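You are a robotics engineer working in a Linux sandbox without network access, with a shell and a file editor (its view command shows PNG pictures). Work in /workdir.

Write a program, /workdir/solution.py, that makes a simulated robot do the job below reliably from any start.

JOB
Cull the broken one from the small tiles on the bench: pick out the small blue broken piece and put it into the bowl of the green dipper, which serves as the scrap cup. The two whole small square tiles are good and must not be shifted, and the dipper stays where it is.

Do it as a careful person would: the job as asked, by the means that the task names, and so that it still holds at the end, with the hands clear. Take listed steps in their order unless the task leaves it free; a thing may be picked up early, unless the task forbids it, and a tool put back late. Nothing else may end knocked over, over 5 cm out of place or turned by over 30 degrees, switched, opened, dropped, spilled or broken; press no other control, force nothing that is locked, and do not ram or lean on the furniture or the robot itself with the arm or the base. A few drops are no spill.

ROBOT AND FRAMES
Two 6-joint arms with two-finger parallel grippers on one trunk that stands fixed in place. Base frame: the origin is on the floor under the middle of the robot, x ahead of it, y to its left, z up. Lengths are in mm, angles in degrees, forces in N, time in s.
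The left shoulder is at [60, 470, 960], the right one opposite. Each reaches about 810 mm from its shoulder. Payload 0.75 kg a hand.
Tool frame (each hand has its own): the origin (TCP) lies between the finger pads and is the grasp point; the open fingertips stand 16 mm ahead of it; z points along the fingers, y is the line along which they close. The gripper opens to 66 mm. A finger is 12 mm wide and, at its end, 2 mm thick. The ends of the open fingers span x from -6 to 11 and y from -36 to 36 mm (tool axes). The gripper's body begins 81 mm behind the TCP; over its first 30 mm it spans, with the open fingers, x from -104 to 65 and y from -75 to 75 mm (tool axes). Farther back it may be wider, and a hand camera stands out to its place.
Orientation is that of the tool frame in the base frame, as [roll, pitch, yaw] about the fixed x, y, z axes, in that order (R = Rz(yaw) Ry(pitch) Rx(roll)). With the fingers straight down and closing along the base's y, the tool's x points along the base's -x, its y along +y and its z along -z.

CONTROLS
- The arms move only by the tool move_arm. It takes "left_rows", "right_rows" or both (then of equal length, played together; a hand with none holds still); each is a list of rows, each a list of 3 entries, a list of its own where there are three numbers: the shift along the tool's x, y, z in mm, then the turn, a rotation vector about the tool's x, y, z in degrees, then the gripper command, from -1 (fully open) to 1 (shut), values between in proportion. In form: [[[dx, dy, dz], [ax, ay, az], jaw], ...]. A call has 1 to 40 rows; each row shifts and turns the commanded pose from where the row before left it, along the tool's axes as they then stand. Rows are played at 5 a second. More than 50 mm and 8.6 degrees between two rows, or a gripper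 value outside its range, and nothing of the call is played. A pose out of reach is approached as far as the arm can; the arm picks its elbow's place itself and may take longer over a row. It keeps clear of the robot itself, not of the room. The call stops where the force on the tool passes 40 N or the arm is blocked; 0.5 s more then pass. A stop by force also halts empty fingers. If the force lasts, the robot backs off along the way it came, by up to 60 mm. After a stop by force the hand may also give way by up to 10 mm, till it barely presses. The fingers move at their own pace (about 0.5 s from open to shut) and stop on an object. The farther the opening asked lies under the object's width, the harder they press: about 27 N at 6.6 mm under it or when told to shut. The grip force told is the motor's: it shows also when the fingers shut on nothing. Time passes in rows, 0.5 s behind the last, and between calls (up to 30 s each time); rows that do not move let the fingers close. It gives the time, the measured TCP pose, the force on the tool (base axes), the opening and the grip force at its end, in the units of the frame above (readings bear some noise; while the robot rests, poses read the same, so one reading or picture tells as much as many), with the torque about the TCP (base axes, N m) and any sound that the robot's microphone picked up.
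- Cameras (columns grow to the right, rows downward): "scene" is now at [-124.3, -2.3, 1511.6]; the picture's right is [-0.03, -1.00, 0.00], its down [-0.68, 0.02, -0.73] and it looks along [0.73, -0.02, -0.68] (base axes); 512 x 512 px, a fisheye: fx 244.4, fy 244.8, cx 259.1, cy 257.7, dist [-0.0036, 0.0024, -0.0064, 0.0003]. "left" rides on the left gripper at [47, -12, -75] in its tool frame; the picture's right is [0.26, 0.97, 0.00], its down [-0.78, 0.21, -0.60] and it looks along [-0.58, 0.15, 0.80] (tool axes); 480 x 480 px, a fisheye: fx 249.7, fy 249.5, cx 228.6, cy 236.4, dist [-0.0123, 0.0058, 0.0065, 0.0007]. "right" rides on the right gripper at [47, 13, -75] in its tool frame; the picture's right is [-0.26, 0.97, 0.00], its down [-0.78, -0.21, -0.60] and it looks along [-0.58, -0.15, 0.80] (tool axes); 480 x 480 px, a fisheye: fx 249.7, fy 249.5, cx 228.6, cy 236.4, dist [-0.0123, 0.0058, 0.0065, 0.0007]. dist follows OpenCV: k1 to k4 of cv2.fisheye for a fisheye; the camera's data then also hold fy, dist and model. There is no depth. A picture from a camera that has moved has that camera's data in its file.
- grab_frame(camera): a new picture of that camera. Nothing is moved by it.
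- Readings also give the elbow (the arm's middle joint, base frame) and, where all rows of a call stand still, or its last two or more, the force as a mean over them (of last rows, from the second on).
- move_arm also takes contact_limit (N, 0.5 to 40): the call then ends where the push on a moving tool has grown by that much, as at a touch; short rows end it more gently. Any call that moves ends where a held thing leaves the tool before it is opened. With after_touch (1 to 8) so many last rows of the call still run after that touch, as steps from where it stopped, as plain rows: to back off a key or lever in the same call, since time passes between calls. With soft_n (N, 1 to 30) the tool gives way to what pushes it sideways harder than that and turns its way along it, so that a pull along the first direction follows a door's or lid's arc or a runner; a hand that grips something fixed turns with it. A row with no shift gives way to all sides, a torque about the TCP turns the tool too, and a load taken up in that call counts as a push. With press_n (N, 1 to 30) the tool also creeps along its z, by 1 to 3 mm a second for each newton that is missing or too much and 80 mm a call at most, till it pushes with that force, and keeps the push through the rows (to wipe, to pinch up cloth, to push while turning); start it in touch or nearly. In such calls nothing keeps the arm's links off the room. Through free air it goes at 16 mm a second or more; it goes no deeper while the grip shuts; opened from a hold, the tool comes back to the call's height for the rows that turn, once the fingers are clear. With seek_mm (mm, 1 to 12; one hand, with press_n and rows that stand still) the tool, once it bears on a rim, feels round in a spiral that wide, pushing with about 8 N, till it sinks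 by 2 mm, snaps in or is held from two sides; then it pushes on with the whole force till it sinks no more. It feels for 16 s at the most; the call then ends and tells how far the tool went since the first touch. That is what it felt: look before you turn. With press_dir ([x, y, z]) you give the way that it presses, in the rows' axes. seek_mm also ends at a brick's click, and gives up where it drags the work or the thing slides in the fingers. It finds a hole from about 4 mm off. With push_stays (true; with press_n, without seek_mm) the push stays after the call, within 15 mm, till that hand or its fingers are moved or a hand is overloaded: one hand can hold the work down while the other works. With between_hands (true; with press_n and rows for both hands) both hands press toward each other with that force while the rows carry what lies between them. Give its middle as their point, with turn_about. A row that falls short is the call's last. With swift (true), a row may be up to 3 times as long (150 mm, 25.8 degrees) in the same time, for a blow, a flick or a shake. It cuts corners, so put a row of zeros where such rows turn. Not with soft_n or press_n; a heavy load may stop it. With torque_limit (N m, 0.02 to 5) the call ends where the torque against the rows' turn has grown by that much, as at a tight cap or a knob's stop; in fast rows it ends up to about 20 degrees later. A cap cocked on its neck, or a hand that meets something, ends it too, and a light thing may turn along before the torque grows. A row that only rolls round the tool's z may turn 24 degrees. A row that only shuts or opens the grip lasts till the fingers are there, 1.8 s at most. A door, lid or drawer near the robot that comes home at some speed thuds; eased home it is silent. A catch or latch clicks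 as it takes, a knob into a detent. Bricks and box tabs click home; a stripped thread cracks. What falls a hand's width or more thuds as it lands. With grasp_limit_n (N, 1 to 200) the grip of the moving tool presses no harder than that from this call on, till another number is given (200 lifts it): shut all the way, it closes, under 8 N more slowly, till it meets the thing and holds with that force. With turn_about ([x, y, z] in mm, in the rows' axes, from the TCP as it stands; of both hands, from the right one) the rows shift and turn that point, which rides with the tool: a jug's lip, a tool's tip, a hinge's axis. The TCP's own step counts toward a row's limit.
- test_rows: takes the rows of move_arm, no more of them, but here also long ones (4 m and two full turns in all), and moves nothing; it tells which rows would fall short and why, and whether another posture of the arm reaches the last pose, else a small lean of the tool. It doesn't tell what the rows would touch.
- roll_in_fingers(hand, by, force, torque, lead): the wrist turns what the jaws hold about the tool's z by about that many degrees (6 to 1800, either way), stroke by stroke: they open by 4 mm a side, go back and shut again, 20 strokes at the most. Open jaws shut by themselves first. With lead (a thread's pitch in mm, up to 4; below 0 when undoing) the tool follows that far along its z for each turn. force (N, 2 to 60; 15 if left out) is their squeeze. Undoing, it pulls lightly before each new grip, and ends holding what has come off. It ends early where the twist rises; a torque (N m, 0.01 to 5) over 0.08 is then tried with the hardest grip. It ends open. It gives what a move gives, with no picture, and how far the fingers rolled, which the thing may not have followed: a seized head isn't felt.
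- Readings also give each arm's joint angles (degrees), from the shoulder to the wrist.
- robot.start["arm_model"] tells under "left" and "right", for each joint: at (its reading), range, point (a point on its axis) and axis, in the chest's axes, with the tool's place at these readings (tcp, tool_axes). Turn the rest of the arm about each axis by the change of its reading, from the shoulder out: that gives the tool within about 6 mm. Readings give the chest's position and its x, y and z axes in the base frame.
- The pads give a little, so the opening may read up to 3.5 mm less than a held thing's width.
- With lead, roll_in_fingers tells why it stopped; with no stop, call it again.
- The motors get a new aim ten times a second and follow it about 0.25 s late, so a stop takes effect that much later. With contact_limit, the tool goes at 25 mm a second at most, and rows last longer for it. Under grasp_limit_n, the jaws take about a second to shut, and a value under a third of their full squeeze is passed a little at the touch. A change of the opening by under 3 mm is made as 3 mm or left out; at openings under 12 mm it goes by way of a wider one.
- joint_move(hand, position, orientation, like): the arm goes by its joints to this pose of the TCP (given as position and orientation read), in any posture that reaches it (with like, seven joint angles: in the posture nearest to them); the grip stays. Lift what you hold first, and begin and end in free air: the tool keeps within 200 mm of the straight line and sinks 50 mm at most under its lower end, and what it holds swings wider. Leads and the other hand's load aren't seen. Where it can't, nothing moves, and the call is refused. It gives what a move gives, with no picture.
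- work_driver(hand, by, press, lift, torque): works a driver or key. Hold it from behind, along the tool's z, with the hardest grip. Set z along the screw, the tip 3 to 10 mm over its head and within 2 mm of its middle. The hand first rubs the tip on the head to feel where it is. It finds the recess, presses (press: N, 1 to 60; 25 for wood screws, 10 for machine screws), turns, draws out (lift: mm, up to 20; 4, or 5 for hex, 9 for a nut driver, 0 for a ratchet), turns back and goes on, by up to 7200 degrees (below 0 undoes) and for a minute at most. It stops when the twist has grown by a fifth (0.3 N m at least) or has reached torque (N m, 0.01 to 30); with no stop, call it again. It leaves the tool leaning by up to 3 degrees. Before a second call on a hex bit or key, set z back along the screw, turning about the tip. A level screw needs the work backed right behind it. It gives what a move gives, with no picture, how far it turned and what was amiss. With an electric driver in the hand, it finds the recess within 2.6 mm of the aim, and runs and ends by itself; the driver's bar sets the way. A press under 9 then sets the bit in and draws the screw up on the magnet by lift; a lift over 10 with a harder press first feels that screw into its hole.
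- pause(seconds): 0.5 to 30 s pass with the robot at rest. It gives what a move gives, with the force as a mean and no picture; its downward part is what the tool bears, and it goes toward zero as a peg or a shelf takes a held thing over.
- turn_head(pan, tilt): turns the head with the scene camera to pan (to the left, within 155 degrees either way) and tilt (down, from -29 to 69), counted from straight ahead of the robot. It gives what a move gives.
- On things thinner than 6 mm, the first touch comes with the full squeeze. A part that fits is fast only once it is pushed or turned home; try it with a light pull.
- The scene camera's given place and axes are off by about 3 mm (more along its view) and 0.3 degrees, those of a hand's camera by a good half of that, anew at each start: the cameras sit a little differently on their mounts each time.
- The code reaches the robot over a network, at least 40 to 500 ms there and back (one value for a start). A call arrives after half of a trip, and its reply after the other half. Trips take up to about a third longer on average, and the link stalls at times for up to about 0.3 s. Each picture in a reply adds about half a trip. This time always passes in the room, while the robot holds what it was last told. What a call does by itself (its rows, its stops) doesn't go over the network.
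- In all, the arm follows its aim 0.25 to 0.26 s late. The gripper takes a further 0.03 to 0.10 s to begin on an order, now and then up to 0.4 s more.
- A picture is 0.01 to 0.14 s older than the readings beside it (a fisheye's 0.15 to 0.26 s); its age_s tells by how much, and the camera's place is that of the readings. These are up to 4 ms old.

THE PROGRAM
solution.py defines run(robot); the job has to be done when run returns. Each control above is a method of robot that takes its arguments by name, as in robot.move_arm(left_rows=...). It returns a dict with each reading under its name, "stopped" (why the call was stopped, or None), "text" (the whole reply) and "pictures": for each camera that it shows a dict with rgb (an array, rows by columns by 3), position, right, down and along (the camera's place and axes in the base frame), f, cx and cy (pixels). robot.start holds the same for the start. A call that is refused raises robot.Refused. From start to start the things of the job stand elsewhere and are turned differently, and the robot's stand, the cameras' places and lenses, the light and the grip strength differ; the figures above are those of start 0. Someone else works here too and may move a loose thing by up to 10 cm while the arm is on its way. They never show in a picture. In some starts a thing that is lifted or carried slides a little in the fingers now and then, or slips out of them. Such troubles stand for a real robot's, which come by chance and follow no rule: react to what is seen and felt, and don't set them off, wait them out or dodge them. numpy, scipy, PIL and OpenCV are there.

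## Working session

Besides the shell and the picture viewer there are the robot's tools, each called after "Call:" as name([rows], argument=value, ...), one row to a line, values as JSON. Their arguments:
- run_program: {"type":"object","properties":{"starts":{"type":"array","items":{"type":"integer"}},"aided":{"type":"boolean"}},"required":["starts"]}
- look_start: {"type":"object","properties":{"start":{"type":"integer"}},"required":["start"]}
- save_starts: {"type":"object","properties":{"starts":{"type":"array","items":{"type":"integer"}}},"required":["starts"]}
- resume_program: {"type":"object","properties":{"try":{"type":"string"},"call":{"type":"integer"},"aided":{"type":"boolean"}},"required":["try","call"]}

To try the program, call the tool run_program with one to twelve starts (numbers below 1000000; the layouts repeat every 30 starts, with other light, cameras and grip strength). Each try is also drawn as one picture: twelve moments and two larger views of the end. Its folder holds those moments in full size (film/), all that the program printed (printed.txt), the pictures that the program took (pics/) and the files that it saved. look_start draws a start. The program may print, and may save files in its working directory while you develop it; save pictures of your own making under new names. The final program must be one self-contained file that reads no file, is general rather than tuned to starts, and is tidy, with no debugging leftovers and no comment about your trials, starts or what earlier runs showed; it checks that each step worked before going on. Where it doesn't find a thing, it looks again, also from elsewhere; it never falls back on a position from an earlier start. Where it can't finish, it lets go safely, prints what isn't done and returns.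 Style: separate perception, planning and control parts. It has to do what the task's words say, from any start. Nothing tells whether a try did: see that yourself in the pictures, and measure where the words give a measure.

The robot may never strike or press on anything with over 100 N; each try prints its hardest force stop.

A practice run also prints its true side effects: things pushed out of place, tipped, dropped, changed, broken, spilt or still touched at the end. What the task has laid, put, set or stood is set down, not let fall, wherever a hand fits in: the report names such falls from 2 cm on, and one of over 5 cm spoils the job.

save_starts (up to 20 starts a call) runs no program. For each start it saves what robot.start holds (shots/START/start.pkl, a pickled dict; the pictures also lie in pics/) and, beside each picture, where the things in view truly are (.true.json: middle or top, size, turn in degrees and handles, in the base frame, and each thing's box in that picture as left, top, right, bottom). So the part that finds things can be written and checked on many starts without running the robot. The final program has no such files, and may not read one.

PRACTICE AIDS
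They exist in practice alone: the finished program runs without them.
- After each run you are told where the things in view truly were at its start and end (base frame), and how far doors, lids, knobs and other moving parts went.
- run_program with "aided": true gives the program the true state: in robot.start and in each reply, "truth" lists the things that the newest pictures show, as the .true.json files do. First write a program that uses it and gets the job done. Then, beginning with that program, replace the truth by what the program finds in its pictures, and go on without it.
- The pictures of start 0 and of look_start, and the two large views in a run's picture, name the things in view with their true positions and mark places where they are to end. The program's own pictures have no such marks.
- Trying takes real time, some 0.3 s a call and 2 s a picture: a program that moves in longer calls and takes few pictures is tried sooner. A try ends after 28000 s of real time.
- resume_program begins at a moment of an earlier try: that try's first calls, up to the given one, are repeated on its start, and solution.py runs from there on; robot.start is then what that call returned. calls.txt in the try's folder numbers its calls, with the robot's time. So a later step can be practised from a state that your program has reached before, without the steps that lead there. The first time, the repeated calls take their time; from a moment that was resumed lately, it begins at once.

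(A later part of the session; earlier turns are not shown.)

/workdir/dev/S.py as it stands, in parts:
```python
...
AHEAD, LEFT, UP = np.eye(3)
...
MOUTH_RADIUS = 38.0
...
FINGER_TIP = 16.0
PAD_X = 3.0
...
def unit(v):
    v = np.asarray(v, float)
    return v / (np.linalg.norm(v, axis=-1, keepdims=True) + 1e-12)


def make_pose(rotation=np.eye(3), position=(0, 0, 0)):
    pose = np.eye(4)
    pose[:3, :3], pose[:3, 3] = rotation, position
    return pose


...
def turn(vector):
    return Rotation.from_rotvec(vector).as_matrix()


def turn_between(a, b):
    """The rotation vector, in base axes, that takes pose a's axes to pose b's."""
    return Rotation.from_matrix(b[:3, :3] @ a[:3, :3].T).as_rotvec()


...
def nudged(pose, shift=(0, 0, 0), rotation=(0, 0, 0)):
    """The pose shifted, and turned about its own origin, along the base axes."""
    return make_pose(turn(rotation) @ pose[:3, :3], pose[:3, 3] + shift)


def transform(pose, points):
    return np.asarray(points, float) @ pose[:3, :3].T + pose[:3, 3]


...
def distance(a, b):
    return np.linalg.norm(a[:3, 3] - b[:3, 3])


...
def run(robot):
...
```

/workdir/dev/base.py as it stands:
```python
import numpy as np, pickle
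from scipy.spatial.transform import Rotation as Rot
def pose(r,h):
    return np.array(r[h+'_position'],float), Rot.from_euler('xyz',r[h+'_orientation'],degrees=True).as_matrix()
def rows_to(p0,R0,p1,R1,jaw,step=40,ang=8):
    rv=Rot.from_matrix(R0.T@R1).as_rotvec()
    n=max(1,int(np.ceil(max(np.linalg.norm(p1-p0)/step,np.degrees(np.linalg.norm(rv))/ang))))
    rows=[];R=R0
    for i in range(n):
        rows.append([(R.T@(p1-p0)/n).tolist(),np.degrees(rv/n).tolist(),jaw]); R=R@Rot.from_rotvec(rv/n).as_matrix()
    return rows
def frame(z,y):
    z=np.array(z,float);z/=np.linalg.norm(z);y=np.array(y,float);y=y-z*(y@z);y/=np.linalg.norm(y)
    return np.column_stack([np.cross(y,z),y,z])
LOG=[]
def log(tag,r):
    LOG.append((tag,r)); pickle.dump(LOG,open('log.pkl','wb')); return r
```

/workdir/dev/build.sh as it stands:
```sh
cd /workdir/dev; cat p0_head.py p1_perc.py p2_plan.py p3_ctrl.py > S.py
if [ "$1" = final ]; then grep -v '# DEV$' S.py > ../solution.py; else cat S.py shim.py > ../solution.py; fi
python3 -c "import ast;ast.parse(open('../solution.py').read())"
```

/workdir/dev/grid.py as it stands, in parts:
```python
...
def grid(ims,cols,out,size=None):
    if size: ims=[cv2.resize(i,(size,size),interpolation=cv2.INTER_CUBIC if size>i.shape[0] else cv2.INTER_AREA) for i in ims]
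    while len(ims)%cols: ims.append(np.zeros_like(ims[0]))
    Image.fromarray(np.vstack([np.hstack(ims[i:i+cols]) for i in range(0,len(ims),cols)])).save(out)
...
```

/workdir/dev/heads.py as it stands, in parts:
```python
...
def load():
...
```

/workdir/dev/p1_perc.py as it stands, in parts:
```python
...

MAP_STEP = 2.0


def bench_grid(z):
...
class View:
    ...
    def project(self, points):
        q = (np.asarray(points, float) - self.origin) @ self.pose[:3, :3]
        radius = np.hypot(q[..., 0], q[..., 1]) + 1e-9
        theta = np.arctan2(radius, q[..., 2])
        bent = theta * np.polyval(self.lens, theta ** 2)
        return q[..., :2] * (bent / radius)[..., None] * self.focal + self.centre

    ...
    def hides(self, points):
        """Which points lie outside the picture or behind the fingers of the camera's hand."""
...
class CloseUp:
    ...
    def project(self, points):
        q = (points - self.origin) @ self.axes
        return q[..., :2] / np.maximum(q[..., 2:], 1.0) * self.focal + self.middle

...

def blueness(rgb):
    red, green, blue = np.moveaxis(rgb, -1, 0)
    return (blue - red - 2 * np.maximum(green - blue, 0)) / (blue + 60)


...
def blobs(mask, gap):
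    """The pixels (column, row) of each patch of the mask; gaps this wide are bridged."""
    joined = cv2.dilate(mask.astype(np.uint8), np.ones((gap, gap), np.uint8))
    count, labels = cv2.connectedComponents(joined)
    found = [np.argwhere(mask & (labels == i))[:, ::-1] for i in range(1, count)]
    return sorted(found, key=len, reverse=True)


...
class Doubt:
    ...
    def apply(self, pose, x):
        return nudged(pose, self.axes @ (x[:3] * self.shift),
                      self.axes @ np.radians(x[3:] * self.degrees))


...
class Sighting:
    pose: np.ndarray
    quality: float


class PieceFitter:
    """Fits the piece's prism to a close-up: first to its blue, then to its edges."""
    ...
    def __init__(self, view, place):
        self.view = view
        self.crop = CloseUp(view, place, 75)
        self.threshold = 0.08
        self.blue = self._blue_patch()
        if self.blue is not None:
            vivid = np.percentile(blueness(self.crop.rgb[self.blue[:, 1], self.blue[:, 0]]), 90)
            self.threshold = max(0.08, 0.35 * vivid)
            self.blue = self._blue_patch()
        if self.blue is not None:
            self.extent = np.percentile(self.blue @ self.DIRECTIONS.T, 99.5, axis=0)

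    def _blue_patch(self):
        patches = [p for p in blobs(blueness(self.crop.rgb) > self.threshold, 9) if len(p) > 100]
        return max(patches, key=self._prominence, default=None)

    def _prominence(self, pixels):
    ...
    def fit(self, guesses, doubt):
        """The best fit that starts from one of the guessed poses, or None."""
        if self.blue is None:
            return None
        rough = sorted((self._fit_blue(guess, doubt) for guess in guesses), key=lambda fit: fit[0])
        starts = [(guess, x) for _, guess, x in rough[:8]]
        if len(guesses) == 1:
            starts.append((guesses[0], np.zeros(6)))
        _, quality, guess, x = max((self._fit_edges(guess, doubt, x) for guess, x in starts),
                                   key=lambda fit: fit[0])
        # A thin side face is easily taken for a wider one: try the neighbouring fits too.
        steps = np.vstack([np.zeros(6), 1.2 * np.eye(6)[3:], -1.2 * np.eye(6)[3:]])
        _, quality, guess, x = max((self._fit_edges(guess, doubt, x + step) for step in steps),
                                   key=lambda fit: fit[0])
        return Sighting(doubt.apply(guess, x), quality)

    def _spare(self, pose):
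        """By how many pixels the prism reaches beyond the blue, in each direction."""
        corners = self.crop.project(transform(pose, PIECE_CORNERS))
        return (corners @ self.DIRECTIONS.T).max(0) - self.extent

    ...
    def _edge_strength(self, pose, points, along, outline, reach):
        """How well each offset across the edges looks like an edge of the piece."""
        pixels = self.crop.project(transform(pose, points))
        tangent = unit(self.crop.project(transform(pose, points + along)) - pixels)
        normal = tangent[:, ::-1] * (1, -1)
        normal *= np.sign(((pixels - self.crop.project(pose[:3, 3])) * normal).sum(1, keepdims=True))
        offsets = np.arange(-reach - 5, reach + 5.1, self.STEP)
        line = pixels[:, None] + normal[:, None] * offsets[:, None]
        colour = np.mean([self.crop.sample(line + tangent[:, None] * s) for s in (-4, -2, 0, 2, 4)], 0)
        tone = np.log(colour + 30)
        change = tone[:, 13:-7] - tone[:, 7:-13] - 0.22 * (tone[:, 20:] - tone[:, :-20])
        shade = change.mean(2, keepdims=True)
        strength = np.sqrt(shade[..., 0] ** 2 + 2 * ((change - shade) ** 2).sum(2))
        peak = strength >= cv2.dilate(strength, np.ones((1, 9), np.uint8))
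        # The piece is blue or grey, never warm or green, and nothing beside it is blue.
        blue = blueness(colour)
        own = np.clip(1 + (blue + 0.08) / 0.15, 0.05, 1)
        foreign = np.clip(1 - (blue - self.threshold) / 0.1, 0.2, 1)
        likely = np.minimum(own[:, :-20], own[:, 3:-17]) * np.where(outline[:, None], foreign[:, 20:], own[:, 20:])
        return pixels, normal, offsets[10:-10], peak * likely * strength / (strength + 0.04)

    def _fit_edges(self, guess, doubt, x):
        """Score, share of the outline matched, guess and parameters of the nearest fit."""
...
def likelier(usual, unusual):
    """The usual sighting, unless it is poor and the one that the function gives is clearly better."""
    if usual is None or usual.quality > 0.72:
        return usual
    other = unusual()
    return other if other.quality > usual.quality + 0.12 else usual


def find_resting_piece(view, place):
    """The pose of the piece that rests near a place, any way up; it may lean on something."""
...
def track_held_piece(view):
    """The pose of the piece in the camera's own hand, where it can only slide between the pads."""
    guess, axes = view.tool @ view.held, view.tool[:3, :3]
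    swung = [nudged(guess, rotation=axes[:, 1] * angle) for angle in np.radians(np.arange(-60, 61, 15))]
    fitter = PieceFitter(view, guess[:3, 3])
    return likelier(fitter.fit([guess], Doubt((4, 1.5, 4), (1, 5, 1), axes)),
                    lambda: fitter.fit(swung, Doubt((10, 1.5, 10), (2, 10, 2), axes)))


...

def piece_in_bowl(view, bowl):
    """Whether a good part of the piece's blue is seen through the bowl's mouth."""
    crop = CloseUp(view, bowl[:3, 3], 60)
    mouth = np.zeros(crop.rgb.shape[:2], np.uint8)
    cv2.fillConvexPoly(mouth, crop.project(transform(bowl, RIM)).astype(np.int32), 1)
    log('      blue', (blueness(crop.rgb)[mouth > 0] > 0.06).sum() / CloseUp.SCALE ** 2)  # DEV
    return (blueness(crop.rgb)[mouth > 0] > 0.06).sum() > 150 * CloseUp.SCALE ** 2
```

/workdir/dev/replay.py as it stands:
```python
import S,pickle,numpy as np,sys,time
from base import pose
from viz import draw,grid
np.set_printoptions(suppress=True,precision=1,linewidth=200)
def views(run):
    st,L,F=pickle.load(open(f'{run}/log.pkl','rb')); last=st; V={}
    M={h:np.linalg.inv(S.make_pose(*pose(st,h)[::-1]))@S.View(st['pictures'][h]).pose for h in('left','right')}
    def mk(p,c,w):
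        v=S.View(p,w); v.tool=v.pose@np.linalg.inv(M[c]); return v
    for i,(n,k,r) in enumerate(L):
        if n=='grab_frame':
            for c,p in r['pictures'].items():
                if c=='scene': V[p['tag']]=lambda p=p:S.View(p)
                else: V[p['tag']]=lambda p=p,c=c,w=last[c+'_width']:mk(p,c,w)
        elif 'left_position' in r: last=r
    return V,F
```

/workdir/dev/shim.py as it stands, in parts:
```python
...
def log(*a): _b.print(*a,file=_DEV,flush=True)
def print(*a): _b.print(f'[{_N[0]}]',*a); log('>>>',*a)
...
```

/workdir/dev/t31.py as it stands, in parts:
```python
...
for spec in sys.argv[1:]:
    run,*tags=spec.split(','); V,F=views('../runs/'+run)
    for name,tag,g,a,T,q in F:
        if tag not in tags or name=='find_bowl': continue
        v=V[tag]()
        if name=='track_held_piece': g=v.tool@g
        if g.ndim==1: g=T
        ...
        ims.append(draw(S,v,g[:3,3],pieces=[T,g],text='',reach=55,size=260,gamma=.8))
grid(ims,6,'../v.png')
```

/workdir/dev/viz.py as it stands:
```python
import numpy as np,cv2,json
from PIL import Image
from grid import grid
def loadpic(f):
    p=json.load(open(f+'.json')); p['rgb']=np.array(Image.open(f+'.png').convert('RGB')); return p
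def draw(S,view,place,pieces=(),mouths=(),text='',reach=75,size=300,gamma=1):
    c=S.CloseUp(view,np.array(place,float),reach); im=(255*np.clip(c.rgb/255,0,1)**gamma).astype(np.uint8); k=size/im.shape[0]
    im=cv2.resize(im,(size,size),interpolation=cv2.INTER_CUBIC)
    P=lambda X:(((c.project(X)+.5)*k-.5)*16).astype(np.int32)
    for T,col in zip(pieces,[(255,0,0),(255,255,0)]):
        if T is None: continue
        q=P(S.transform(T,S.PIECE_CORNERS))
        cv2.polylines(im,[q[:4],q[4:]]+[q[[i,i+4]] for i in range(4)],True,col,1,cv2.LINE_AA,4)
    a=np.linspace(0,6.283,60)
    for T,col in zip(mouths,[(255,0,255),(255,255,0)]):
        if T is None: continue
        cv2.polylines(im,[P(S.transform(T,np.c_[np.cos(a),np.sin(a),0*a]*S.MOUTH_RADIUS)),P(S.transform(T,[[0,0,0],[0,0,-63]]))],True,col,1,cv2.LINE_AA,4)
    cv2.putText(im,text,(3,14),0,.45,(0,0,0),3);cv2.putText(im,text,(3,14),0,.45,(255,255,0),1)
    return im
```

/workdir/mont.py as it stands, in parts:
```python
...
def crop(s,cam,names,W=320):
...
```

View /workdir/v.png

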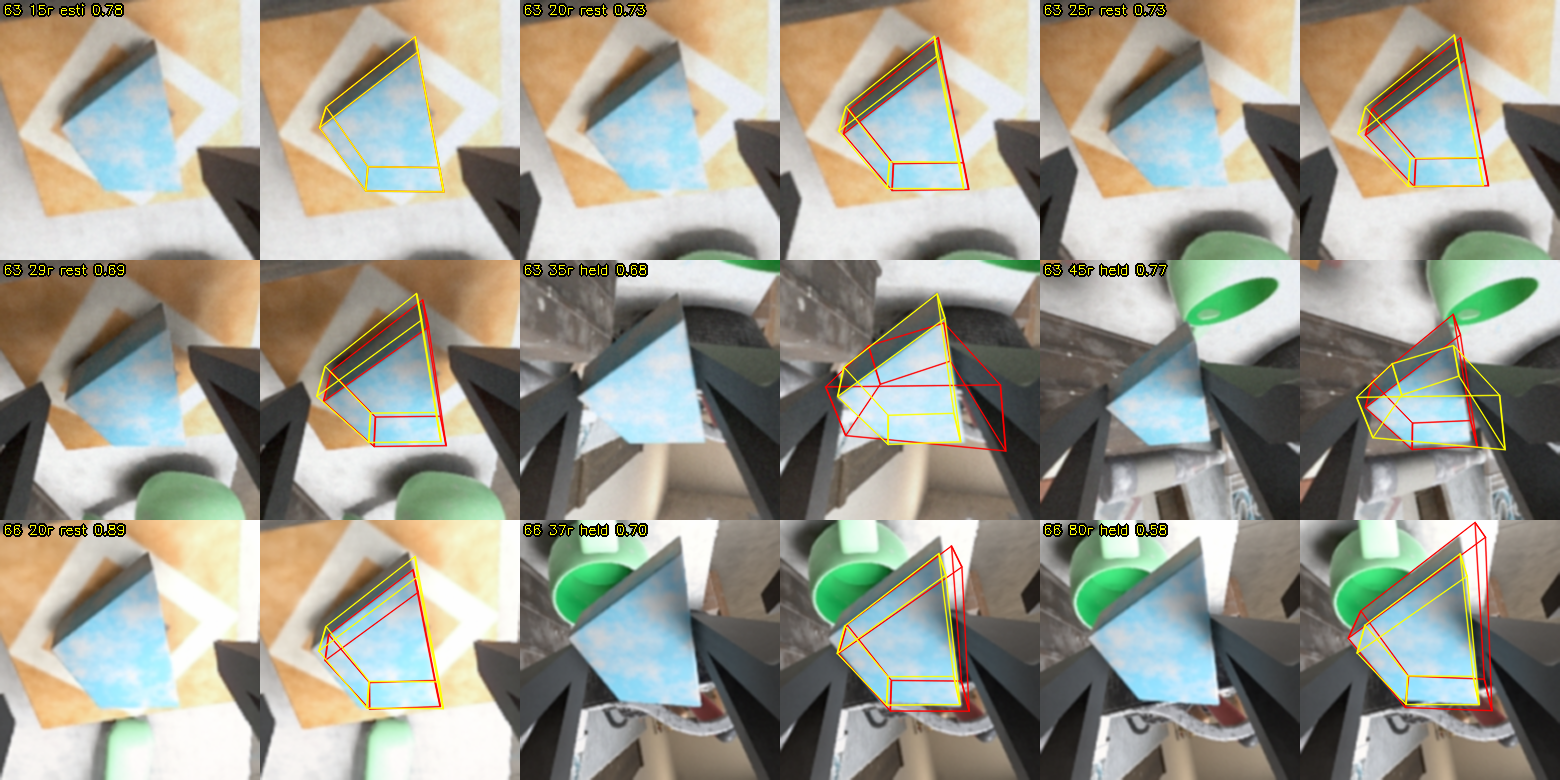

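```bash
cd /workdir/dev; cat > t32.py <<'E'
from replay import *
import cv2
S.log=lambda *a:None
ims=[]
for spec in sys.argv[1:]:
    run,*tags=spec.split(','); V,F=views('../runs/'+run)
    for name,tag,g,a,T,q in F:
        if tag not in tags or name=='find_bowl': continue
        v=V[tag]()
        if name=='track_held_piece': v.held=g; g=v.tool@g
        if g.ndim==1: g=T
        f=S.PieceFitter(v,g[:3,3]); im=np.clip(f.crop.rgb,0,255).astype(np.uint8); ims.append(im.copy())
        b=np.clip(128+S.blueness(f.crop.rgb)*500,0,255).astype(np.uint8); b=np.dstack([b]*3)
        b[f.blue[:,1],f.blue[:,0],0]=0
        cv2.putText(b,f'{run[-2:]} {tag} th {f.threshold:.2f}',(3,14),0,.5,(255,255,0),1); ims.append(b)
grid(ims,6,'../v.png')
E
python3 t32.py 010_start63,35r,45r,62r 010_start66,37r,80r,20r 009_start30,38l 009_start35,19r 010_start68,15r
```

```text
(no output)
```

View /workdir/v.png

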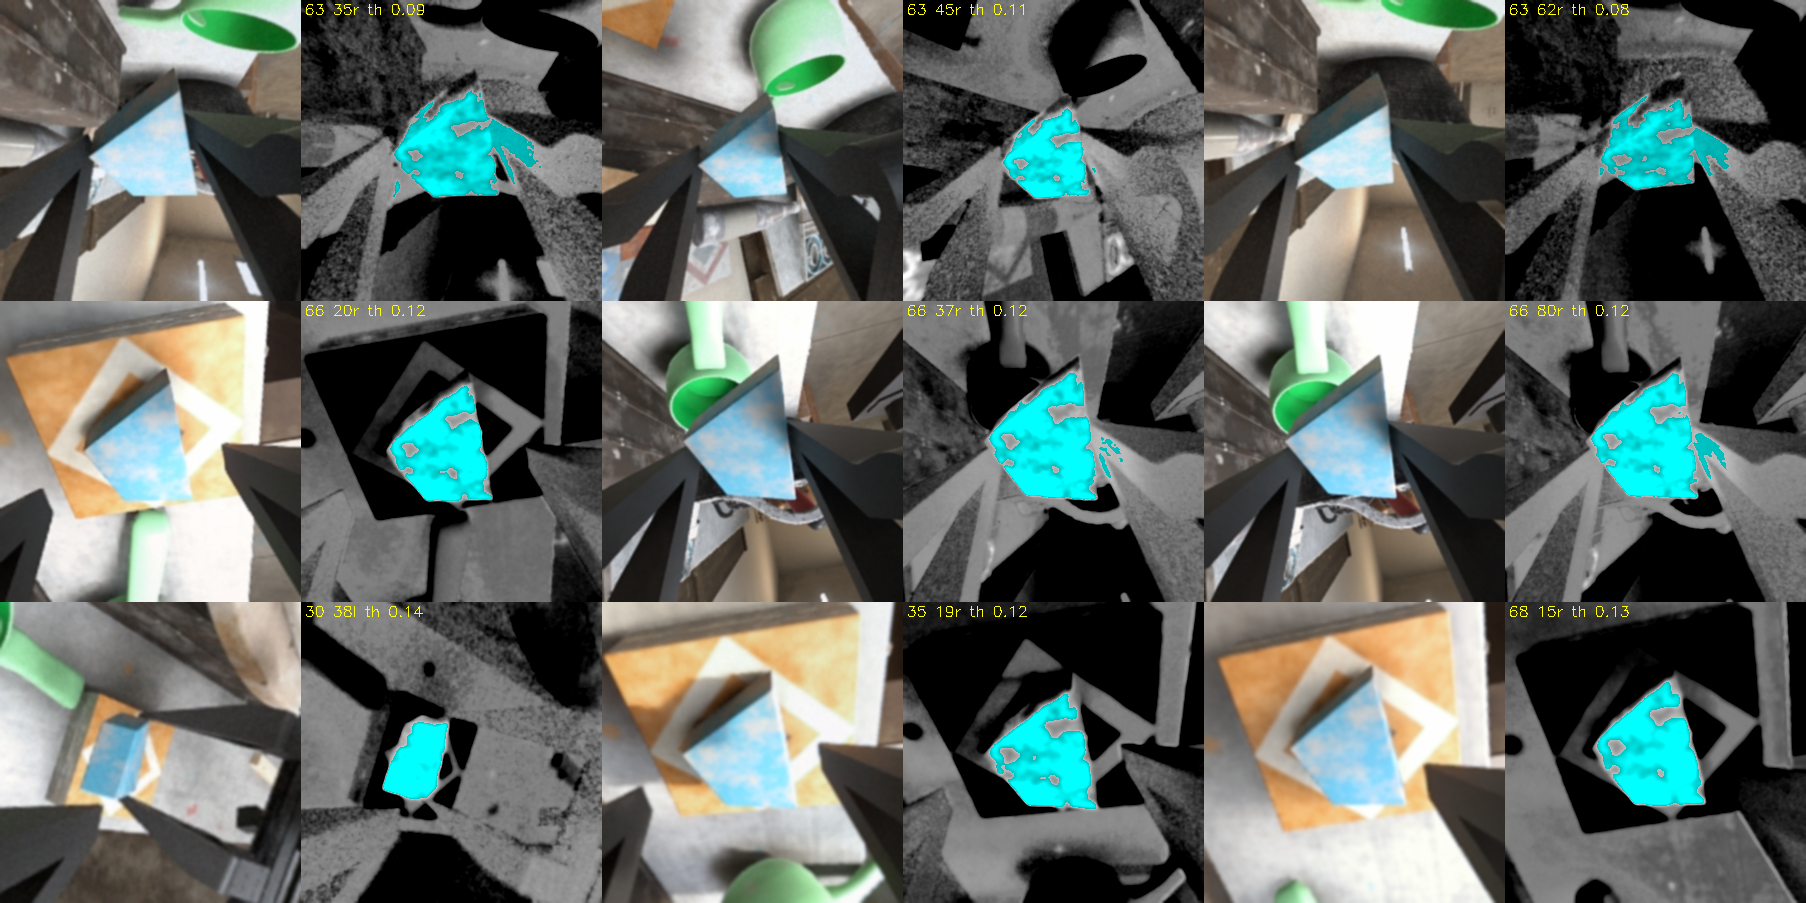

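```bash
cd /workdir/dev; python3 - <<'E'
s=open('p1_perc.py').read()
s=s.replace('''def blueness(rgb):
    red, green, blue = np.moveaxis(rgb, -1, 0)
    return (blue - red - 2 * np.maximum(green - blue, 0)) / (blue + 60)
''','''def blueness(rgb, brightness=0):
    """How blue each pixel is for its own brightness, or for the given one if it is darker."""
    red, green, blue = np.moveaxis(rgb, -1, 0)
    return (blue - red - 2 * np.maximum(green - blue, 0)) / (np.maximum(blue, brightness) + 60)
''')
s=s.replace('''        self.threshold = 0.08
        self.blue = self._blue_patch()
        if self.blue is not None:
            vivid = np.percentile(blueness(self.crop.rgb[self.blue[:, 1], self.blue[:, 0]]), 90)
            self.threshold = max(0.08, 0.35 * vivid)
''','''        self.threshold, self.brightness = 0.08, 0
        self.blue = self._blue_patch()
        if self.blue is not None:
            # The dark fingers mirror the blue; against the piece's brightness that counts for little.
            colours = self.crop.rgb[self.blue[:, 1], self.blue[:, 0]]
            self.brightness = np.median(colours[:, 2]) * OPT['br']
            self.threshold = max(0.08, 0.35 * np.percentile(blueness(colours), 90))
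''')
s=s.replace('''        patches = [p for p in blobs(blueness(self.crop.rgb) > self.threshold, 9) if len(p) > 100]
        return max(patches, key=self._prominence, default=None)
''','''        patches = blobs(blueness(self.crop.rgb, self.brightness) > self.threshold, 9)
        return max((pixels for pixels in patches if len(pixels) > 100), key=self._prominence, default=None)
''')
s=s.replace('''        blue = blueness(colour)
        own = np.clip(1 + (blue + 0.08) / 0.15, 0.05, 1)
''','''        blue = blueness(colour, self.brightness)
        own = np.clip(1 + (blueness(colour, self.brightness*OPT['ob']) + OPT['o0']) / 0.15, 0.05, 1)
''')
s=s.replace('''        steps = np.vstack([np.zeros(6), 1.2 * np.eye(6)[3:], -1.2 * np.eye(6)[3:]])
''','''        steps = np.vstack([np.zeros(6), 1.2 * np.eye(6)[3:], -1.2 * np.eye(6)[3:]])
        if OPT['depth']:
            sight = unit(doubt.apply(guess, x)[:3, 3] - self.view.origin) @ doubt.axes / doubt.shift
            steps = np.vstack([steps] + [np.r_[mm * sight, 0, 0, 0] for mm in OPT['depth']])
''')
s=s.replace("MAP_STEP = 2.0\n","MAP_STEP = 2.0\nOPT = dict(br=1,ob=1,o0=.08,depth=())\n")
open('p1_perc.py','w').write(s)
E
sh build.sh; cat > ev.py <<'E'
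from replay import *
import glob,json
from multiprocessing import Pool
S.log=lambda *a:None
RUNS=sorted(r for r in glob.glob('../runs/009*')+glob.glob('../runs/01*') if r[-2:] not in('57','61'))
def one(a):
    run,opt=a; S.OPT.update(opt); V,F=views(run); out={}
    for name,tag,g,a,T,q in F:
        if name=='find_bowl': continue
        v=V[tag]()
        if name=='track_held_piece': v.held=g; r=S.track_held_piece(v)
        else: r=getattr(S,name)(v,g,*a)
        out[(run,tag,name)]=(None,-1) if r is None else (r.pose,r.quality)
    return out
if __name__=='__main__':
    for nm,opt in zip(sys.argv[1::2],sys.argv[2::2]):
        t0=time.time(); R={}
        for o in Pool(2).map(one,[(r,eval(f'dict({opt})')) for r in RUNS],1): R.update(o)
        pickle.dump(R,open(f'ev_{nm}.pkl','wb')); print(nm,len(R),round(time.time()-t0),np.percentile([q for _,q in R.values()],[0,5,25,50])*100,flush=True)
E
OMP_NUM_THREADS=1 python3 ev.py A "br=1,ob=0" B "br=1,ob=1" C "br=1,ob=1,depth=(-14,14)"
```

```text
A 241 78 [58.3 65.  76.3 85.7]
B 241 69 [67.6 74.6 84.4 89.8]
C 241 81 [61.5 74.6 84.4 90. ]
```

```bash
cd /workdir/dev; cat > evs.py <<'E'
from replay import *
S.log=lambda *a:None
names=sys.argv[1:]; R=[pickle.load(open(f'ev_{n}.pkl','rb')) for n in names]
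def diff(a,b): return 99 if a is None or b is None else np.linalg.norm(S.transform(a,S.PIECE_CORNERS)-S.transform(b,S.PIECE_CORNERS),axis=1).max()
ims=[]; C={}
for k in R[0]:
    if not all(k in r for r in R): continue
    d=[diff(R[0][k][0],r[k][0]) for r in R[1:]]
    if max(d)>5:
        if k[0] not in C: C[k[0]]=views(k[0])
        v=C[k[0]][0][k[1]](); pl=R[0][k][0][:3,3]
        print(k[0][8:],k[1:],np.round(d,1),[round(r[k][1],2) for r in R])
        ims+=[draw(S,v,pl,pieces=[r[k][0]],text=f'{k[0][-2:]} {k[1]} {n} {r[k][1]:.2f}',reach=52,size=200,gamma=.8) for n,r in zip(names,R)]
grid(ims,9 if len(names)==3 else 8,'../v.png')
E
python3 evs.py A B C
```

```text
009_start35 ('15r', 'find_resting_piece') [14.8 14.8] [np.float64(0.82), np.float64(0.78), np.float64(0.78)]
009_start35 ('19r', 'track_resting_piece') [21.  17.4] [np.float64(0.81), np.float64(0.74), np.float64(0.75)]
009_start53 ('60l', 'track_held_piece') [ 3.3 10.2] [np.float64(0.89), np.float64(0.88), np.float64(0.89)]
009_start53 ('68l', 'track_held_piece') [8.6 1.2] [np.float64(0.66), np.float64(0.86), np.float64(0.74)]
010_start62 ('28r', 'find_resting_piece') [16.4 16.4] [np.float64(0.86), np.float64(0.92), np.float64(0.92)]
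010_start63 ('15r', 'find_resting_piece') [8.4 8.4] [np.float64(0.93), np.float64(0.92), np.float64(0.92)]
010_start63 ('45r', 'track_held_piece') [24.3 24.3] [np.float64(0.68), np.float64(0.73), np.float64(0.73)]
010_start63 ('48r', 'track_held_piece') [32.4 32.4] [np.float64(0.59), np.float64(0.81), np.float64(0.81)]
010_start63 ('58r', 'track_held_piece') [37. 37.] [np.float64(0.59), np.float64(0.73), np.float64(0.73)]
010_start64 ('17r', 'find_resting_piece') [8.1 9.8] [np.float64(0.78), np.float64(0.9), np.float64(0.88)]
010_start65 ('15r', 'find_resting_piece') [14.8 14.8] [np.float64(0.82), np.float64(0.78), np.float64(0.78)]
010_start65 ('47l', 'track_piece') [10.8  0.2] [np.float64(0.9), np.float64(0.93), np.float64(0.9)]
010_start66 ('23r', 'track_resting_piece') [ 0.2 11.7] [np.float64(0.86), np.float64(0.87), np.float64(0.93)]
010_start66 ('28r', 'track_resting_piece') [ 0.  10.5] [np.float64(0.87), np.float64(0.85), np.float64(0.94)]
010_start66 ('31r', 'track_resting_piece') [ 0.2 10.1] [np.float64(0.85), np.float64(0.89), np.float64(0.89)]
010_start66 ('34r', 'track_held_piece') [0.  8.4] [np.float64(0.96), np.float64(0.96), np.float64(0.84)]
010_start66 ('37r', 'track_held_piece') [0.  9.8] [np.float64(0.92), np.float64(0.92), np.float64(0.96)]
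010_start66 ('78r', 'track_held_piece') [ 0.7 10.2] [np.float64(0.87), np.float64(0.87), np.float64(0.96)]
010_start66 ('80r', 'track_held_piece') [ 0.  10.4] [np.float64(0.94), np.float64(0.94), np.float64(0.98)]
010_start68 ('15r', 'find_resting_piece') [20.2 20.2] [np.float64(0.75), np.float64(0.82), np.float64(0.82)]
010_start68 ('20r', 'track_resting_piece') [10.4 10.5] [np.float64(0.61), np.float64(0.74), np.float64(0.77)]
010_start68 ('59l', 'track_held_piece') [5.8 5.8] [np.float64(0.89), np.float64(0.93), np.float64(0.93)]
010_start69 ('19r', 'track_resting_piece') [0.5 7.7] [np.float64(0.77), np.float64(0.78), np.float64(0.9)]
010_start69 ('28r', 'track_resting_piece') [10.2 10.2] [np.float64(0.88), np.float64(0.88), np.float64(0.88)]
010_start69 ('38r', 'track_resting_piece') [8.7 8.7] [np.float64(0.83), np.float64(0.87), np.float64(0.87)]
010_start69 ('50l', 'track_piece') [6.9 6.9] [np.float64(0.9), np.float64(0.92), np.float64(0.92)]
```

View /workdir/v.png

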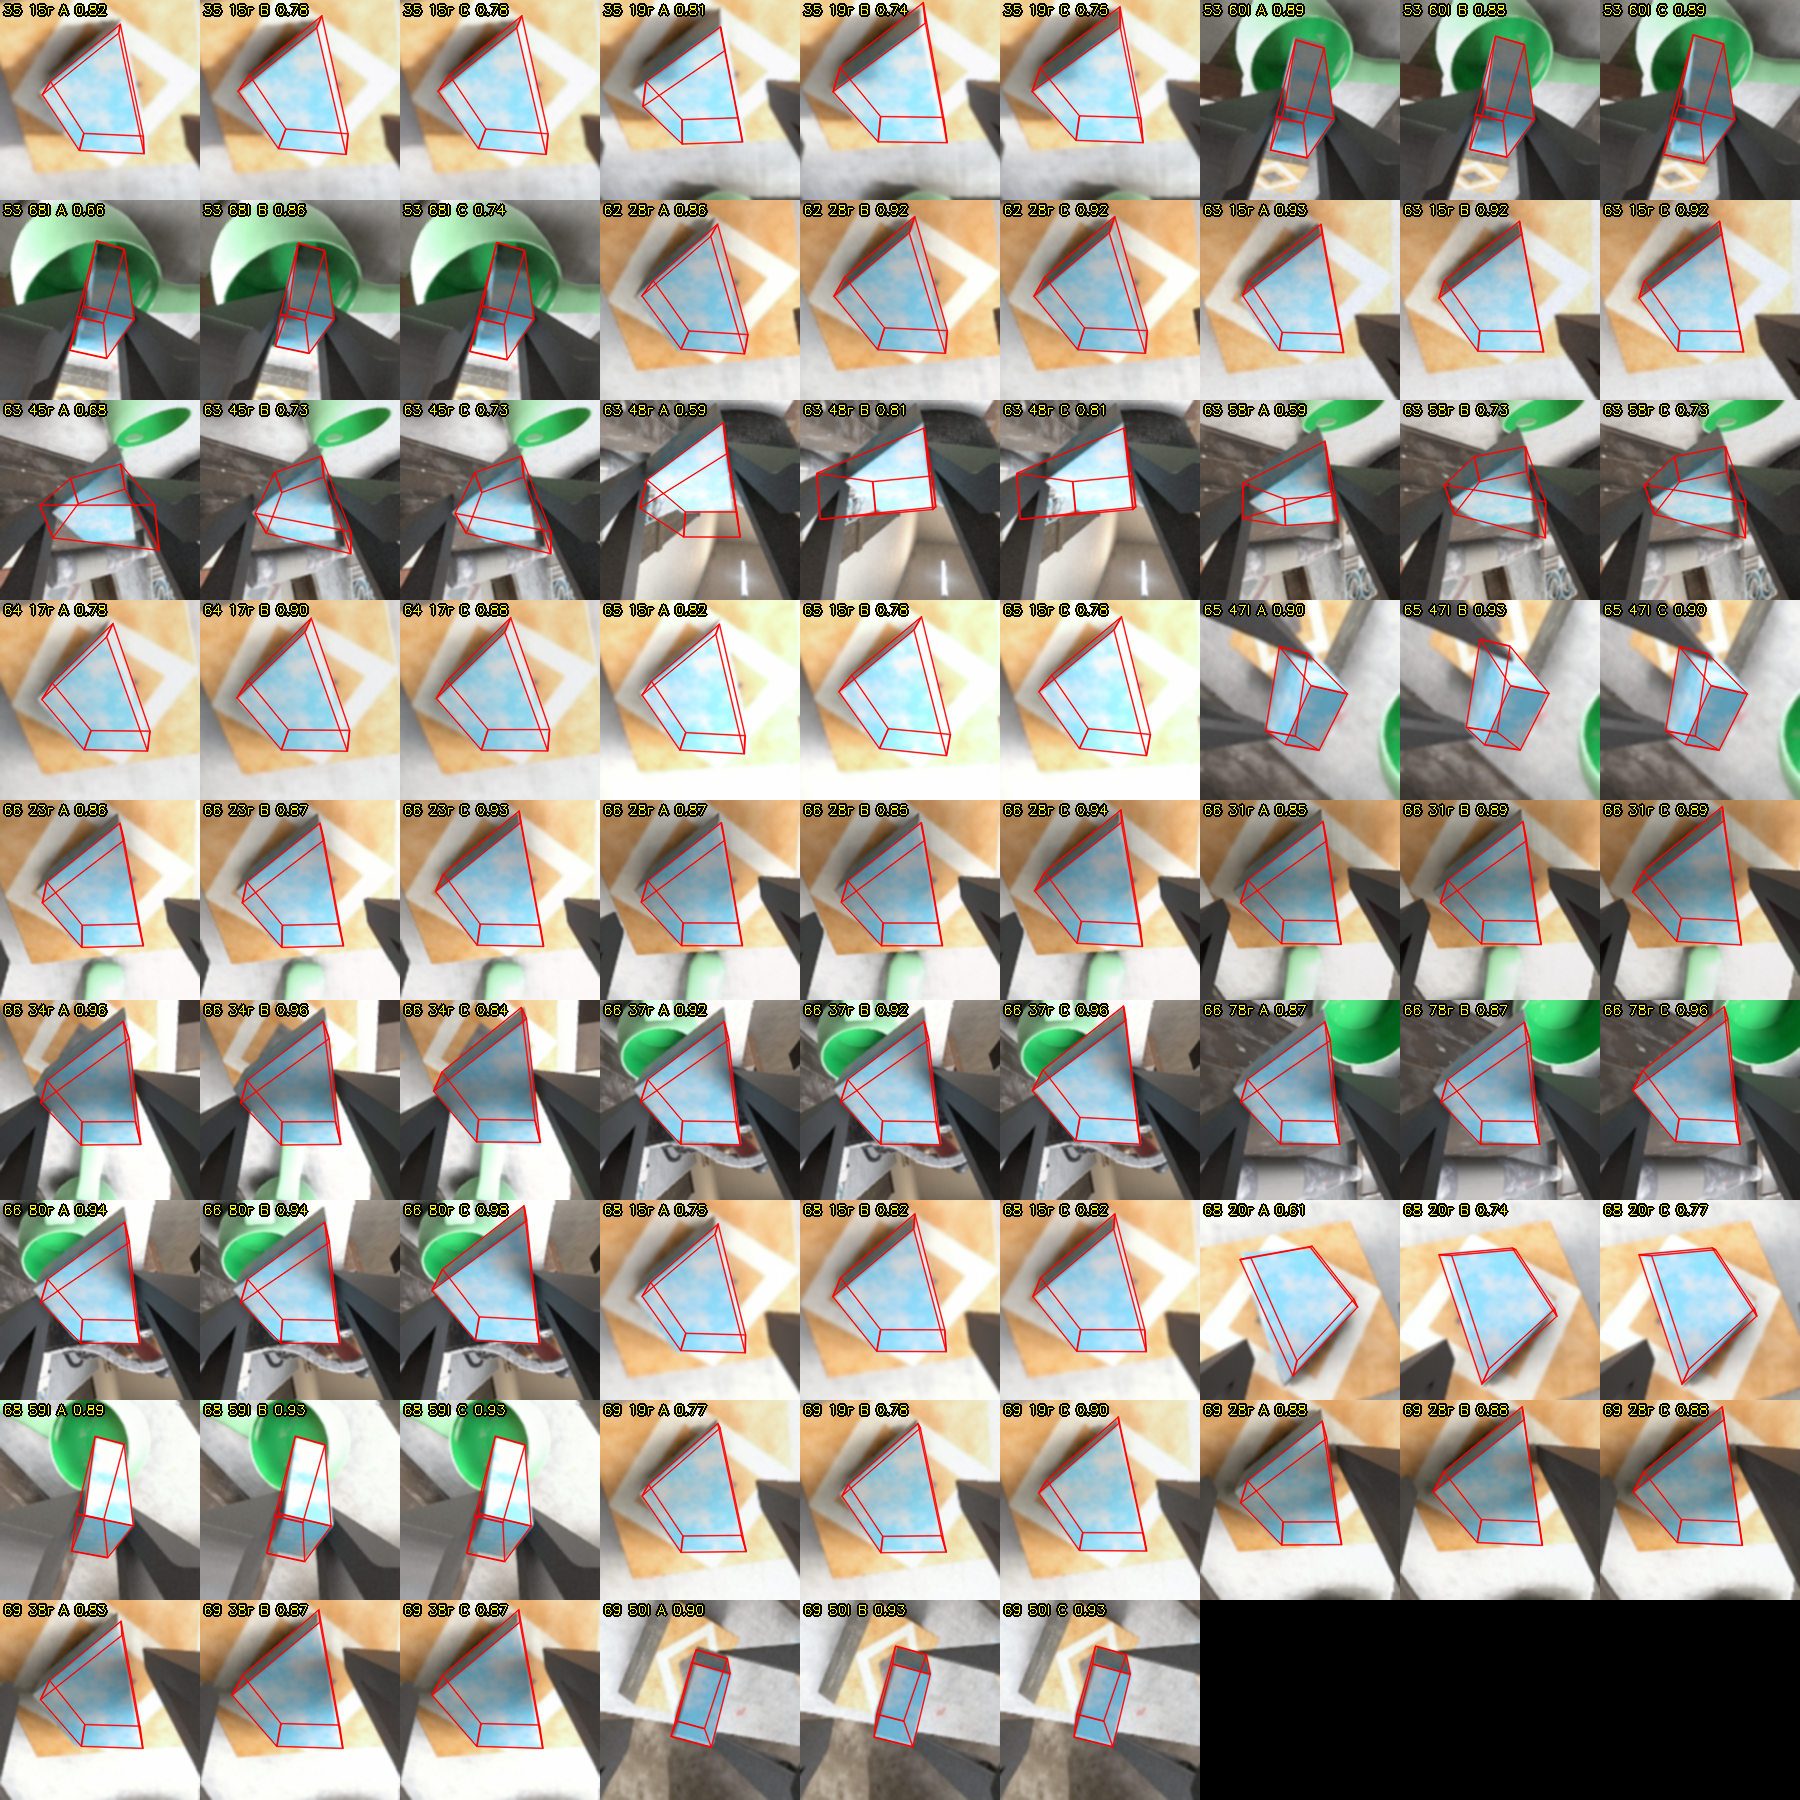

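```bash
cd /workdir/dev; cat > t33.py <<'E'
from replay import *
S.log=lambda *a:None
names=sys.argv[1:]; R=[pickle.load(open(f'ev_{n}.pkl','rb')) for n in names]
for run in sorted({k[0] for k in R[0]}):
    V,F=views(run); ks=[k for k in R[0] if k[0]==run and k[2]=='track_held_piece']
    if not ks: continue
    ks=[k for k in ks if k[1][-1]==ks[-1][1][-1]]; T={k:V[k[1]]().tool for k in ks}; o=[]
    for r in R:
        P=np.array([S.transform(np.linalg.inv(T[k])@r[k][0],S.PIECE_CORNERS) for k in ks]); m=np.median(P,0)
        o.append(f'{np.linalg.norm(P-m,axis=2).max(1)} c{m.mean(0)}'.ljust(58))
    print(run[8:],*o)
E
python3 t33.py A B C
sed -i 's/^    quality: float$/    quality: float\n    score: float = 0.0/; s/_, quality, guess, x = max((self._fit_edges(guess, doubt, x + step)/score, quality, guess, x = max((self._fit_edges(guess, doubt, x + step)/; s/return Sighting(doubt.apply(guess, x), quality)/return Sighting(doubt.apply(guess, x), quality, score)/; s/depth=())/depth=(-14,14))/' p1_perc.py; sh build.sh
cat > t34.py <<'E'
from replay import *
import glob
from multiprocessing import Pool
S.log=lambda *a:None
def one(run):
    V,F=views(run); out=[]
    def both(u,f): o=f(); out.append((run[8:],tag,name,u.quality,u.score,o.quality,o.score,S.distance(u.pose,o.pose),np.degrees(np.linalg.norm(S.turn_between(u.pose,o.pose))))); return u
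    S.likelier=both
    for name,tag,g,a,T,q in F:
        if name=='track_held_piece': v=V[tag](); v.held=g; S.track_held_piece(v)
        if name=='find_resting_piece': S.find_resting_piece(V[tag](),g)
    return out
if __name__=='__main__':
    R=sum(Pool(2).map(one,sorted(glob.glob('../runs/009*')+glob.glob('../runs/010*')),1),[])
    for r in R:
        if r[7]>6 or r[8]>9: print(*r[:3],'usual q %.2f s %.0f | other q %.2f s %.0f | %.0f mm %.0f deg'%r[3:])
    print(len(R),np.percentile([r[4] for r in R],[0,5,25,50,100]))
E
OMP_NUM_THREADS=1 python3 t34.py
```

```text
009_start30 [0.4 0.4 0.4 7.9 7.9] c[ 3.4 -1.2 28.3]                    [0.3 0.3 0.5 7.9 7.9] c[ 3.4 -1.2 28.2]                    [0.6 0.5 4.7 7.8 7.9] c[ 3.4 -1.4 28.3]                   
009_start31 [0.6 0.4 0.9 2.2] c[ 1.4 -0.7 18.3]                        [0.6 0.3 0.6 1.9] c[ 1.4 -0.7 18.4]                        [0.6 0.3 0.7 1.8] c[ 1.4 -0.7 18.5]                       
009_start35 [0.3 0.2 0.3 0.3] c[-1.1 -1.9 23.1]                        [0.7 0.2 0.4 0.3] c[-1.2 -1.9 23.2]                        [0.8 0.3 0.3 1.8] c[-1.1 -1.9 23.2]                       
009_start53 [0.5 3.5 0.3 6.8 6.7] c[ 1.  -1.2 17.7]                    [2.  2.1 2.1 2.8 6.1] c[ 1.7 -1.2 18.1]                    [6.2 1.8 6.  1.1 0.3] c[ 3.7 -2.7 13.2]                   
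009_start56 [0.2 0.2 0.2 0.4] c[ 4.3 -1.5 17.4]                        [0.4 0.1 0.4 0.1] c[ 4.4 -1.6 17.2]                        [0.4 0.1 0.4 0.1] c[ 4.4 -1.6 17.2]                       
010_start62 [1.1 0.3 0.1 0.5] c[ 1.1 -2.1 14.4]                        [1.3 0.2 0.2 0.5] c[ 1.1 -2.  14.6]                        [1.9 0.2 0.2 0.5] c[ 1.1 -2.  14.6]                       
010_start63 [2.1 0.3 0.3 3.3 0.5] c[ 2.7 -0.4 15.1]                    [2.1 0.4 0.1 3.4 0.7] c[ 2.6 -0.3 15.4]                    [2.4 0.4 0.3 3.4 4.8] c[ 2.6 -0.3 15.3]                   
010_start64 [0.7 0.2 0.1 0.1] c[ 1.9 -3.2 23.7]                        [0.4 0.1 0.1 0.2] c[ 1.9 -3.2 23.7]                        [0.4 0.1 0.1 0.2] c[ 1.9 -3.2 23.7]                       
010_start65 [0.6 0.2 0.3 1. ] c[ 3.7 -1.3 26.7]                        [0.6 0.2 0.3 1.2] c[ 3.7 -1.3 26.7]                        [0.6 0.2 0.3 1.2] c[ 3.7 -1.3 26.7]                       
010_start66 [0.9 0.2 0.7 0.5] c[ 3.6 -1.5 18.1]                        [0.9 0.2 0.6 0.4] c[ 3.5 -1.5 18.3]                        [1.  0.7 0.7 0.3] c[ 3.5 -1.5 18.1]                       
010_start67 [2.3 0.5 0.7 4.1] c[ 5.2 -1.8 12.5]                        [1.  0.4 0.9 3.4] c[ 5.3 -1.9 11.8]                        [0.8 2.  0.9 4.6] c[ 5.5 -1.9 11.2]                       
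010_start68 [7.  1.4 1.1 1.1] c[ 2.  -0.  14.3]                        [1.8 1.  0.5 0.2] c[ 2.2 -0.3 13.9]                        [1.8 1.  0.5 0.2] c[ 2.2 -0.3 13.9]                       
010_start69 [1.4 1.4 3.4 2.7] c[ 6.9 -1.  14.9]                        [1.5 2.  3.4 2.4] c[ 7.1 -1.1 14.7]                        [1.5 2.  3.4 2.4] c[ 7.1 -1.1 14.7]                       
010_start70 [1.5 1.4 1.4 3.4] c[ 3.7 -1.2 21.6]                        [0.3 0.1 0.2 4.8] c[ 4.  -1.5 20.5]                        [0.3 0.2 0.2 4.9] c[ 4.  -1.5 20.5]                       
010_start87 [45.9  3.6  1.3  0.5  0.3  0.2  0.3  1.4  1.2] c[-2.1  4.   3. ] [45.8  3.5  1.3  0.4  0.3  0.2  0.4  1.1  0.8] c[-2.1  4.   3. ] [45.9  3.5  1.2  0.7  0.1  0.1  1.2  1.1  0.8] c[-2.1  4.   3. ]
009_start30 79l track_held_piece usual q 0.96 s 17 | other q 0.94 s 21 | 9 mm 73 deg
009_start53 68l track_held_piece usual q 0.74 s 14 | other q 0.86 s 13 | 8 mm 3 deg
009_start56 15r find_resting_piece usual q 0.86 s 35 | other q 0.80 s 19 | 5 mm 65 deg
010_start61 15l find_resting_piece usual q 0.46 s 2 | other q 0.42 s 1 | 22 mm 173 deg
010_start61 115l find_resting_piece usual q 0.17 s -3 | other q 0.15 s -4 | 9 mm 126 deg
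010_start63 45r track_held_piece usual q 0.60 s 9 | other q 0.73 s 8 | 14 mm 19 deg
010_start63 48r track_held_piece usual q 0.55 s 10 | other q 0.81 s 8 | 14 mm 39 deg
010_start63 58r track_held_piece usual q 0.51 s 1 | other q 0.73 s 2 | 33 mm 51 deg
010_start65 15r find_resting_piece usual q 0.78 s 22 | other q 0.79 s 23 | 7 mm 7 deg
010_start70 15r find_resting_piece usual q 0.94 s 32 | other q 0.80 s 18 | 3 mm 62 deg
010_start70 35r track_held_piece usual q 0.94 s 37 | other q 0.87 s 20 | 11 mm 11 deg
010_start87 50r track_held_piece usual q 0.52 s -8 | other q 0.95 s 27 | 3 mm 52 deg
125 [-7.8 10.4 18.5 22.2 39.3]
```

```bash
cd /workdir/dev; python3 - <<'E'
s=open('p1_perc.py').read()
def rep(a,b):
    global s
    assert s.count(a)==1,(s.count(a),a)
    s=s.replace(a,b)
rep("OPT = dict(br=1,ob=1,o0=.08,depth=(-14,14))\n","")
rep(" * OPT['br']","")
rep('''        own = np.clip(1 + (blueness(colour, self.brightness*OPT['ob']) + OPT['o0']) / 0.15, 0.05, 1)
''','''        own = np.clip(1 + (blue + 0.08) / 0.15, 0.05, 1)
''')
a=s.index("        _, quality, guess, x = max((self._fit_edges(guess, doubt, x) for"); b=s.index("    def _spare")
s=s[:a]+'''        _, _, guess, x = max((self._fit_edges(guess, doubt, x) for guess, x in starts), key=lambda fit: fit[0])
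        # A side face is easily missed or taken for a wider one: try the neighbouring fits too.
        nearer = 14 * unit(self.view.origin - guess[:3, 3]) @ doubt.axes / doubt.shift
        steps = np.vstack([np.r_[nearer, 0, 0, 0], 1.2 * np.eye(6)[3:]])
        score, quality, _, x = max((self._fit_edges(guess, doubt, x + step) for step in (0, *steps, *-steps)),
                                   key=lambda fit: fit[0])
        return Sighting(doubt.apply(guess, x), quality, score)

'''+s[b:]
rep('''    pose: np.ndarray
    quality: float
    score: float = 0.0
''','''    """A fitted pose, the share of its outline that was seen, and a score to compare fits by."""
    pose: np.ndarray
    quality: float
    score: float = 0.0
''')
rep('''    if usual is None or usual.quality > 0.72:
        return usual
    other = unusual()
    return other if other.quality > usual.quality + 0.12 else usual
''','''    if usual is None or usual.quality > 0.8:
        return usual
    other = unusual()
    return other if other.score > usual.score + 7 else usual
''')
rep('''    guess, axes = view.tool @ view.held, view.tool[:3, :3]
    swung = [nudged(guess, rotation=axes[:, 1] * angle) for angle in np.radians(np.arange(-60, 61, 15))]
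''','''    guess, axes = view.tool @ view.held, view.tool[:3, :3]
    pad = np.array([PAD_X, 0, FINGER_TIP / 2])
    swung = [view.tool @ make_pose(turn(LEFT * angle), pad) @ nudged(view.held, -pad)
             for angle in np.radians(np.arange(-75, 76, 15))]
''')
a=s.index("def piece_in_bowl")
s=s[:a]+'''def piece_in_bowl(view, bowl):
    """Whether a good part of the piece's blue is seen through the bowl's mouth."""
    x, y = np.meshgrid(*[np.arange(-MOUTH_RADIUS, MOUTH_RADIUS)] * 2)
    mouth = transform(bowl, np.stack([x, y, 0 * x], -1)[np.hypot(x, y) < 0.9 * MOUTH_RADIUS])
    columns, rows = view.project(mouth[~view.hides(mouth)]).round().astype(int).T
    blue = blueness(cv2.blur(view.rgb, (3, 3))[rows, columns], 80) > 0.1
    log('      blue', blue.sum())  # DEV
    return blue.sum() > 120
'''
open('p1_perc.py','w').write(s)
E
sh build.sh; cat > t28.py <<'E'
from replay import *
import glob
LG=[]; S.log=lambda *a:LG.append(a[-1])
for run in sorted(glob.glob('../runs/009*')+glob.glob('../runs/01*')):
    V,F=views(run); B=[f for f in F if f[0]=='find_bowl' and f[4] is not None]; LG.clear()
    for f in B[:2]+B[-1:]: S.piece_in_bowl(V[f[1]](),f[4])
    print(run[8:],*LG,end=' | ')
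E
python3 t28.py; sed -i 's/S.OPT.update(opt); //' ev.py; OMP_NUM_THREADS=1 python3 ev.py D "a=1"; python3 evs.py C D; OMP_NUM_THREADS=1 python3 t34.py
```

```text
009_start30 0 0 722 | 009_start31 0 0 864 | 009_start35 0 0 502 | 009_start53 0 0 917 | 009_start56 0 0 583 | 009_start57 0 0 0 | 010_start60 0 0 0 | 010_start61 0 0 0 | 010_start62 0 0 666 | 010_start63 0 0 729 | 010_start64 0 0 926 | 010_start65 0 0 684 | 010_start66 0 0 883 | 010_start67 0 0 509 | 010_start68 0 0 1013 | 010_start69 0 0 644 | 010_start70 0 0 929 | 010_start87 0 0 0 | D 241 92 [51.  75.  84.4 90. ]
009_start30 ('74l', 'track_held_piece') [6.1] [np.float64(0.94), np.float64(0.94)]
009_start53 ('68l', 'track_held_piece') [9.4] [np.float64(0.74), np.float64(0.93)]
010_start63 ('45r', 'track_held_piece') [24.1] [np.float64(0.73), np.float64(0.6)]
010_start63 ('48r', 'track_held_piece') [36.7] [np.float64(0.81), np.float64(0.55)]
010_start63 ('58r', 'track_held_piece') [53.] [np.float64(0.73), np.float64(0.51)]
010_start65 ('47l', 'track_piece') [11.] [np.float64(0.9), np.float64(0.93)]
010_start69 ('19r', 'track_resting_piece') [7.4] [np.float64(0.9), np.float64(0.78)]
009_start30 74l track_held_piece usual q 0.94 s 19 | other q 1.00 s 19 | 4 mm 74 deg
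009_start53 72l track_held_piece usual q 0.75 s 15 | other q 0.72 s 6 | 15 mm 49 deg
009_start56 15r find_resting_piece usual q 0.86 s 35 | other q 0.80 s 19 | 5 mm 65 deg
010_start61 15l find_resting_piece usual q 0.46 s 2 | other q 0.42 s 1 | 22 mm 173 deg
010_start61 115l find_resting_piece usual q 0.18 s -3 | other q 0.35 s -4 | 5 mm 126 deg
010_start62 47r track_held_piece usual q 1.00 s 26 | other q 0.89 s 16 | 14 mm 7 deg
010_start63 45r track_held_piece usual q 0.60 s 9 | other q 0.68 s 8 | 14 mm 19 deg
010_start63 48r track_held_piece usual q 0.55 s 10 | other q 0.57 s 8 | 8 mm 6 deg
010_start63 58r track_held_piece usual q 0.51 s 1 | other q 0.75 s 2 | 30 mm 43 deg
010_start65 15r find_resting_piece usual q 0.79 s 22 | other q 0.79 s 23 | 7 mm 7 deg
010_start65 45r track_held_piece usual q 0.79 s 27 | other q 0.81 s 17 | 17 mm 6 deg
010_start65 68l track_held_piece usual q 1.00 s 20 | other q 0.95 s 18 | 7 mm 2 deg
010_start69 66l track_held_piece usual q 0.86 s 20 | other q 0.83 s 16 | 8 mm 69 deg
010_start70 15r find_resting_piece usual q 0.94 s 32 | other q 0.81 s 18 | 3 mm 62 deg
010_start70 35r track_held_piece usual q 0.94 s 37 | other q 0.89 s 20 | 11 mm 11 deg
010_start87 50r track_held_piece usual q 0.52 s -8 | other q 0.95 s 27 | 3 mm 52 deg
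125 [-7.8 10.2 18.5 22.2 39.3]
```

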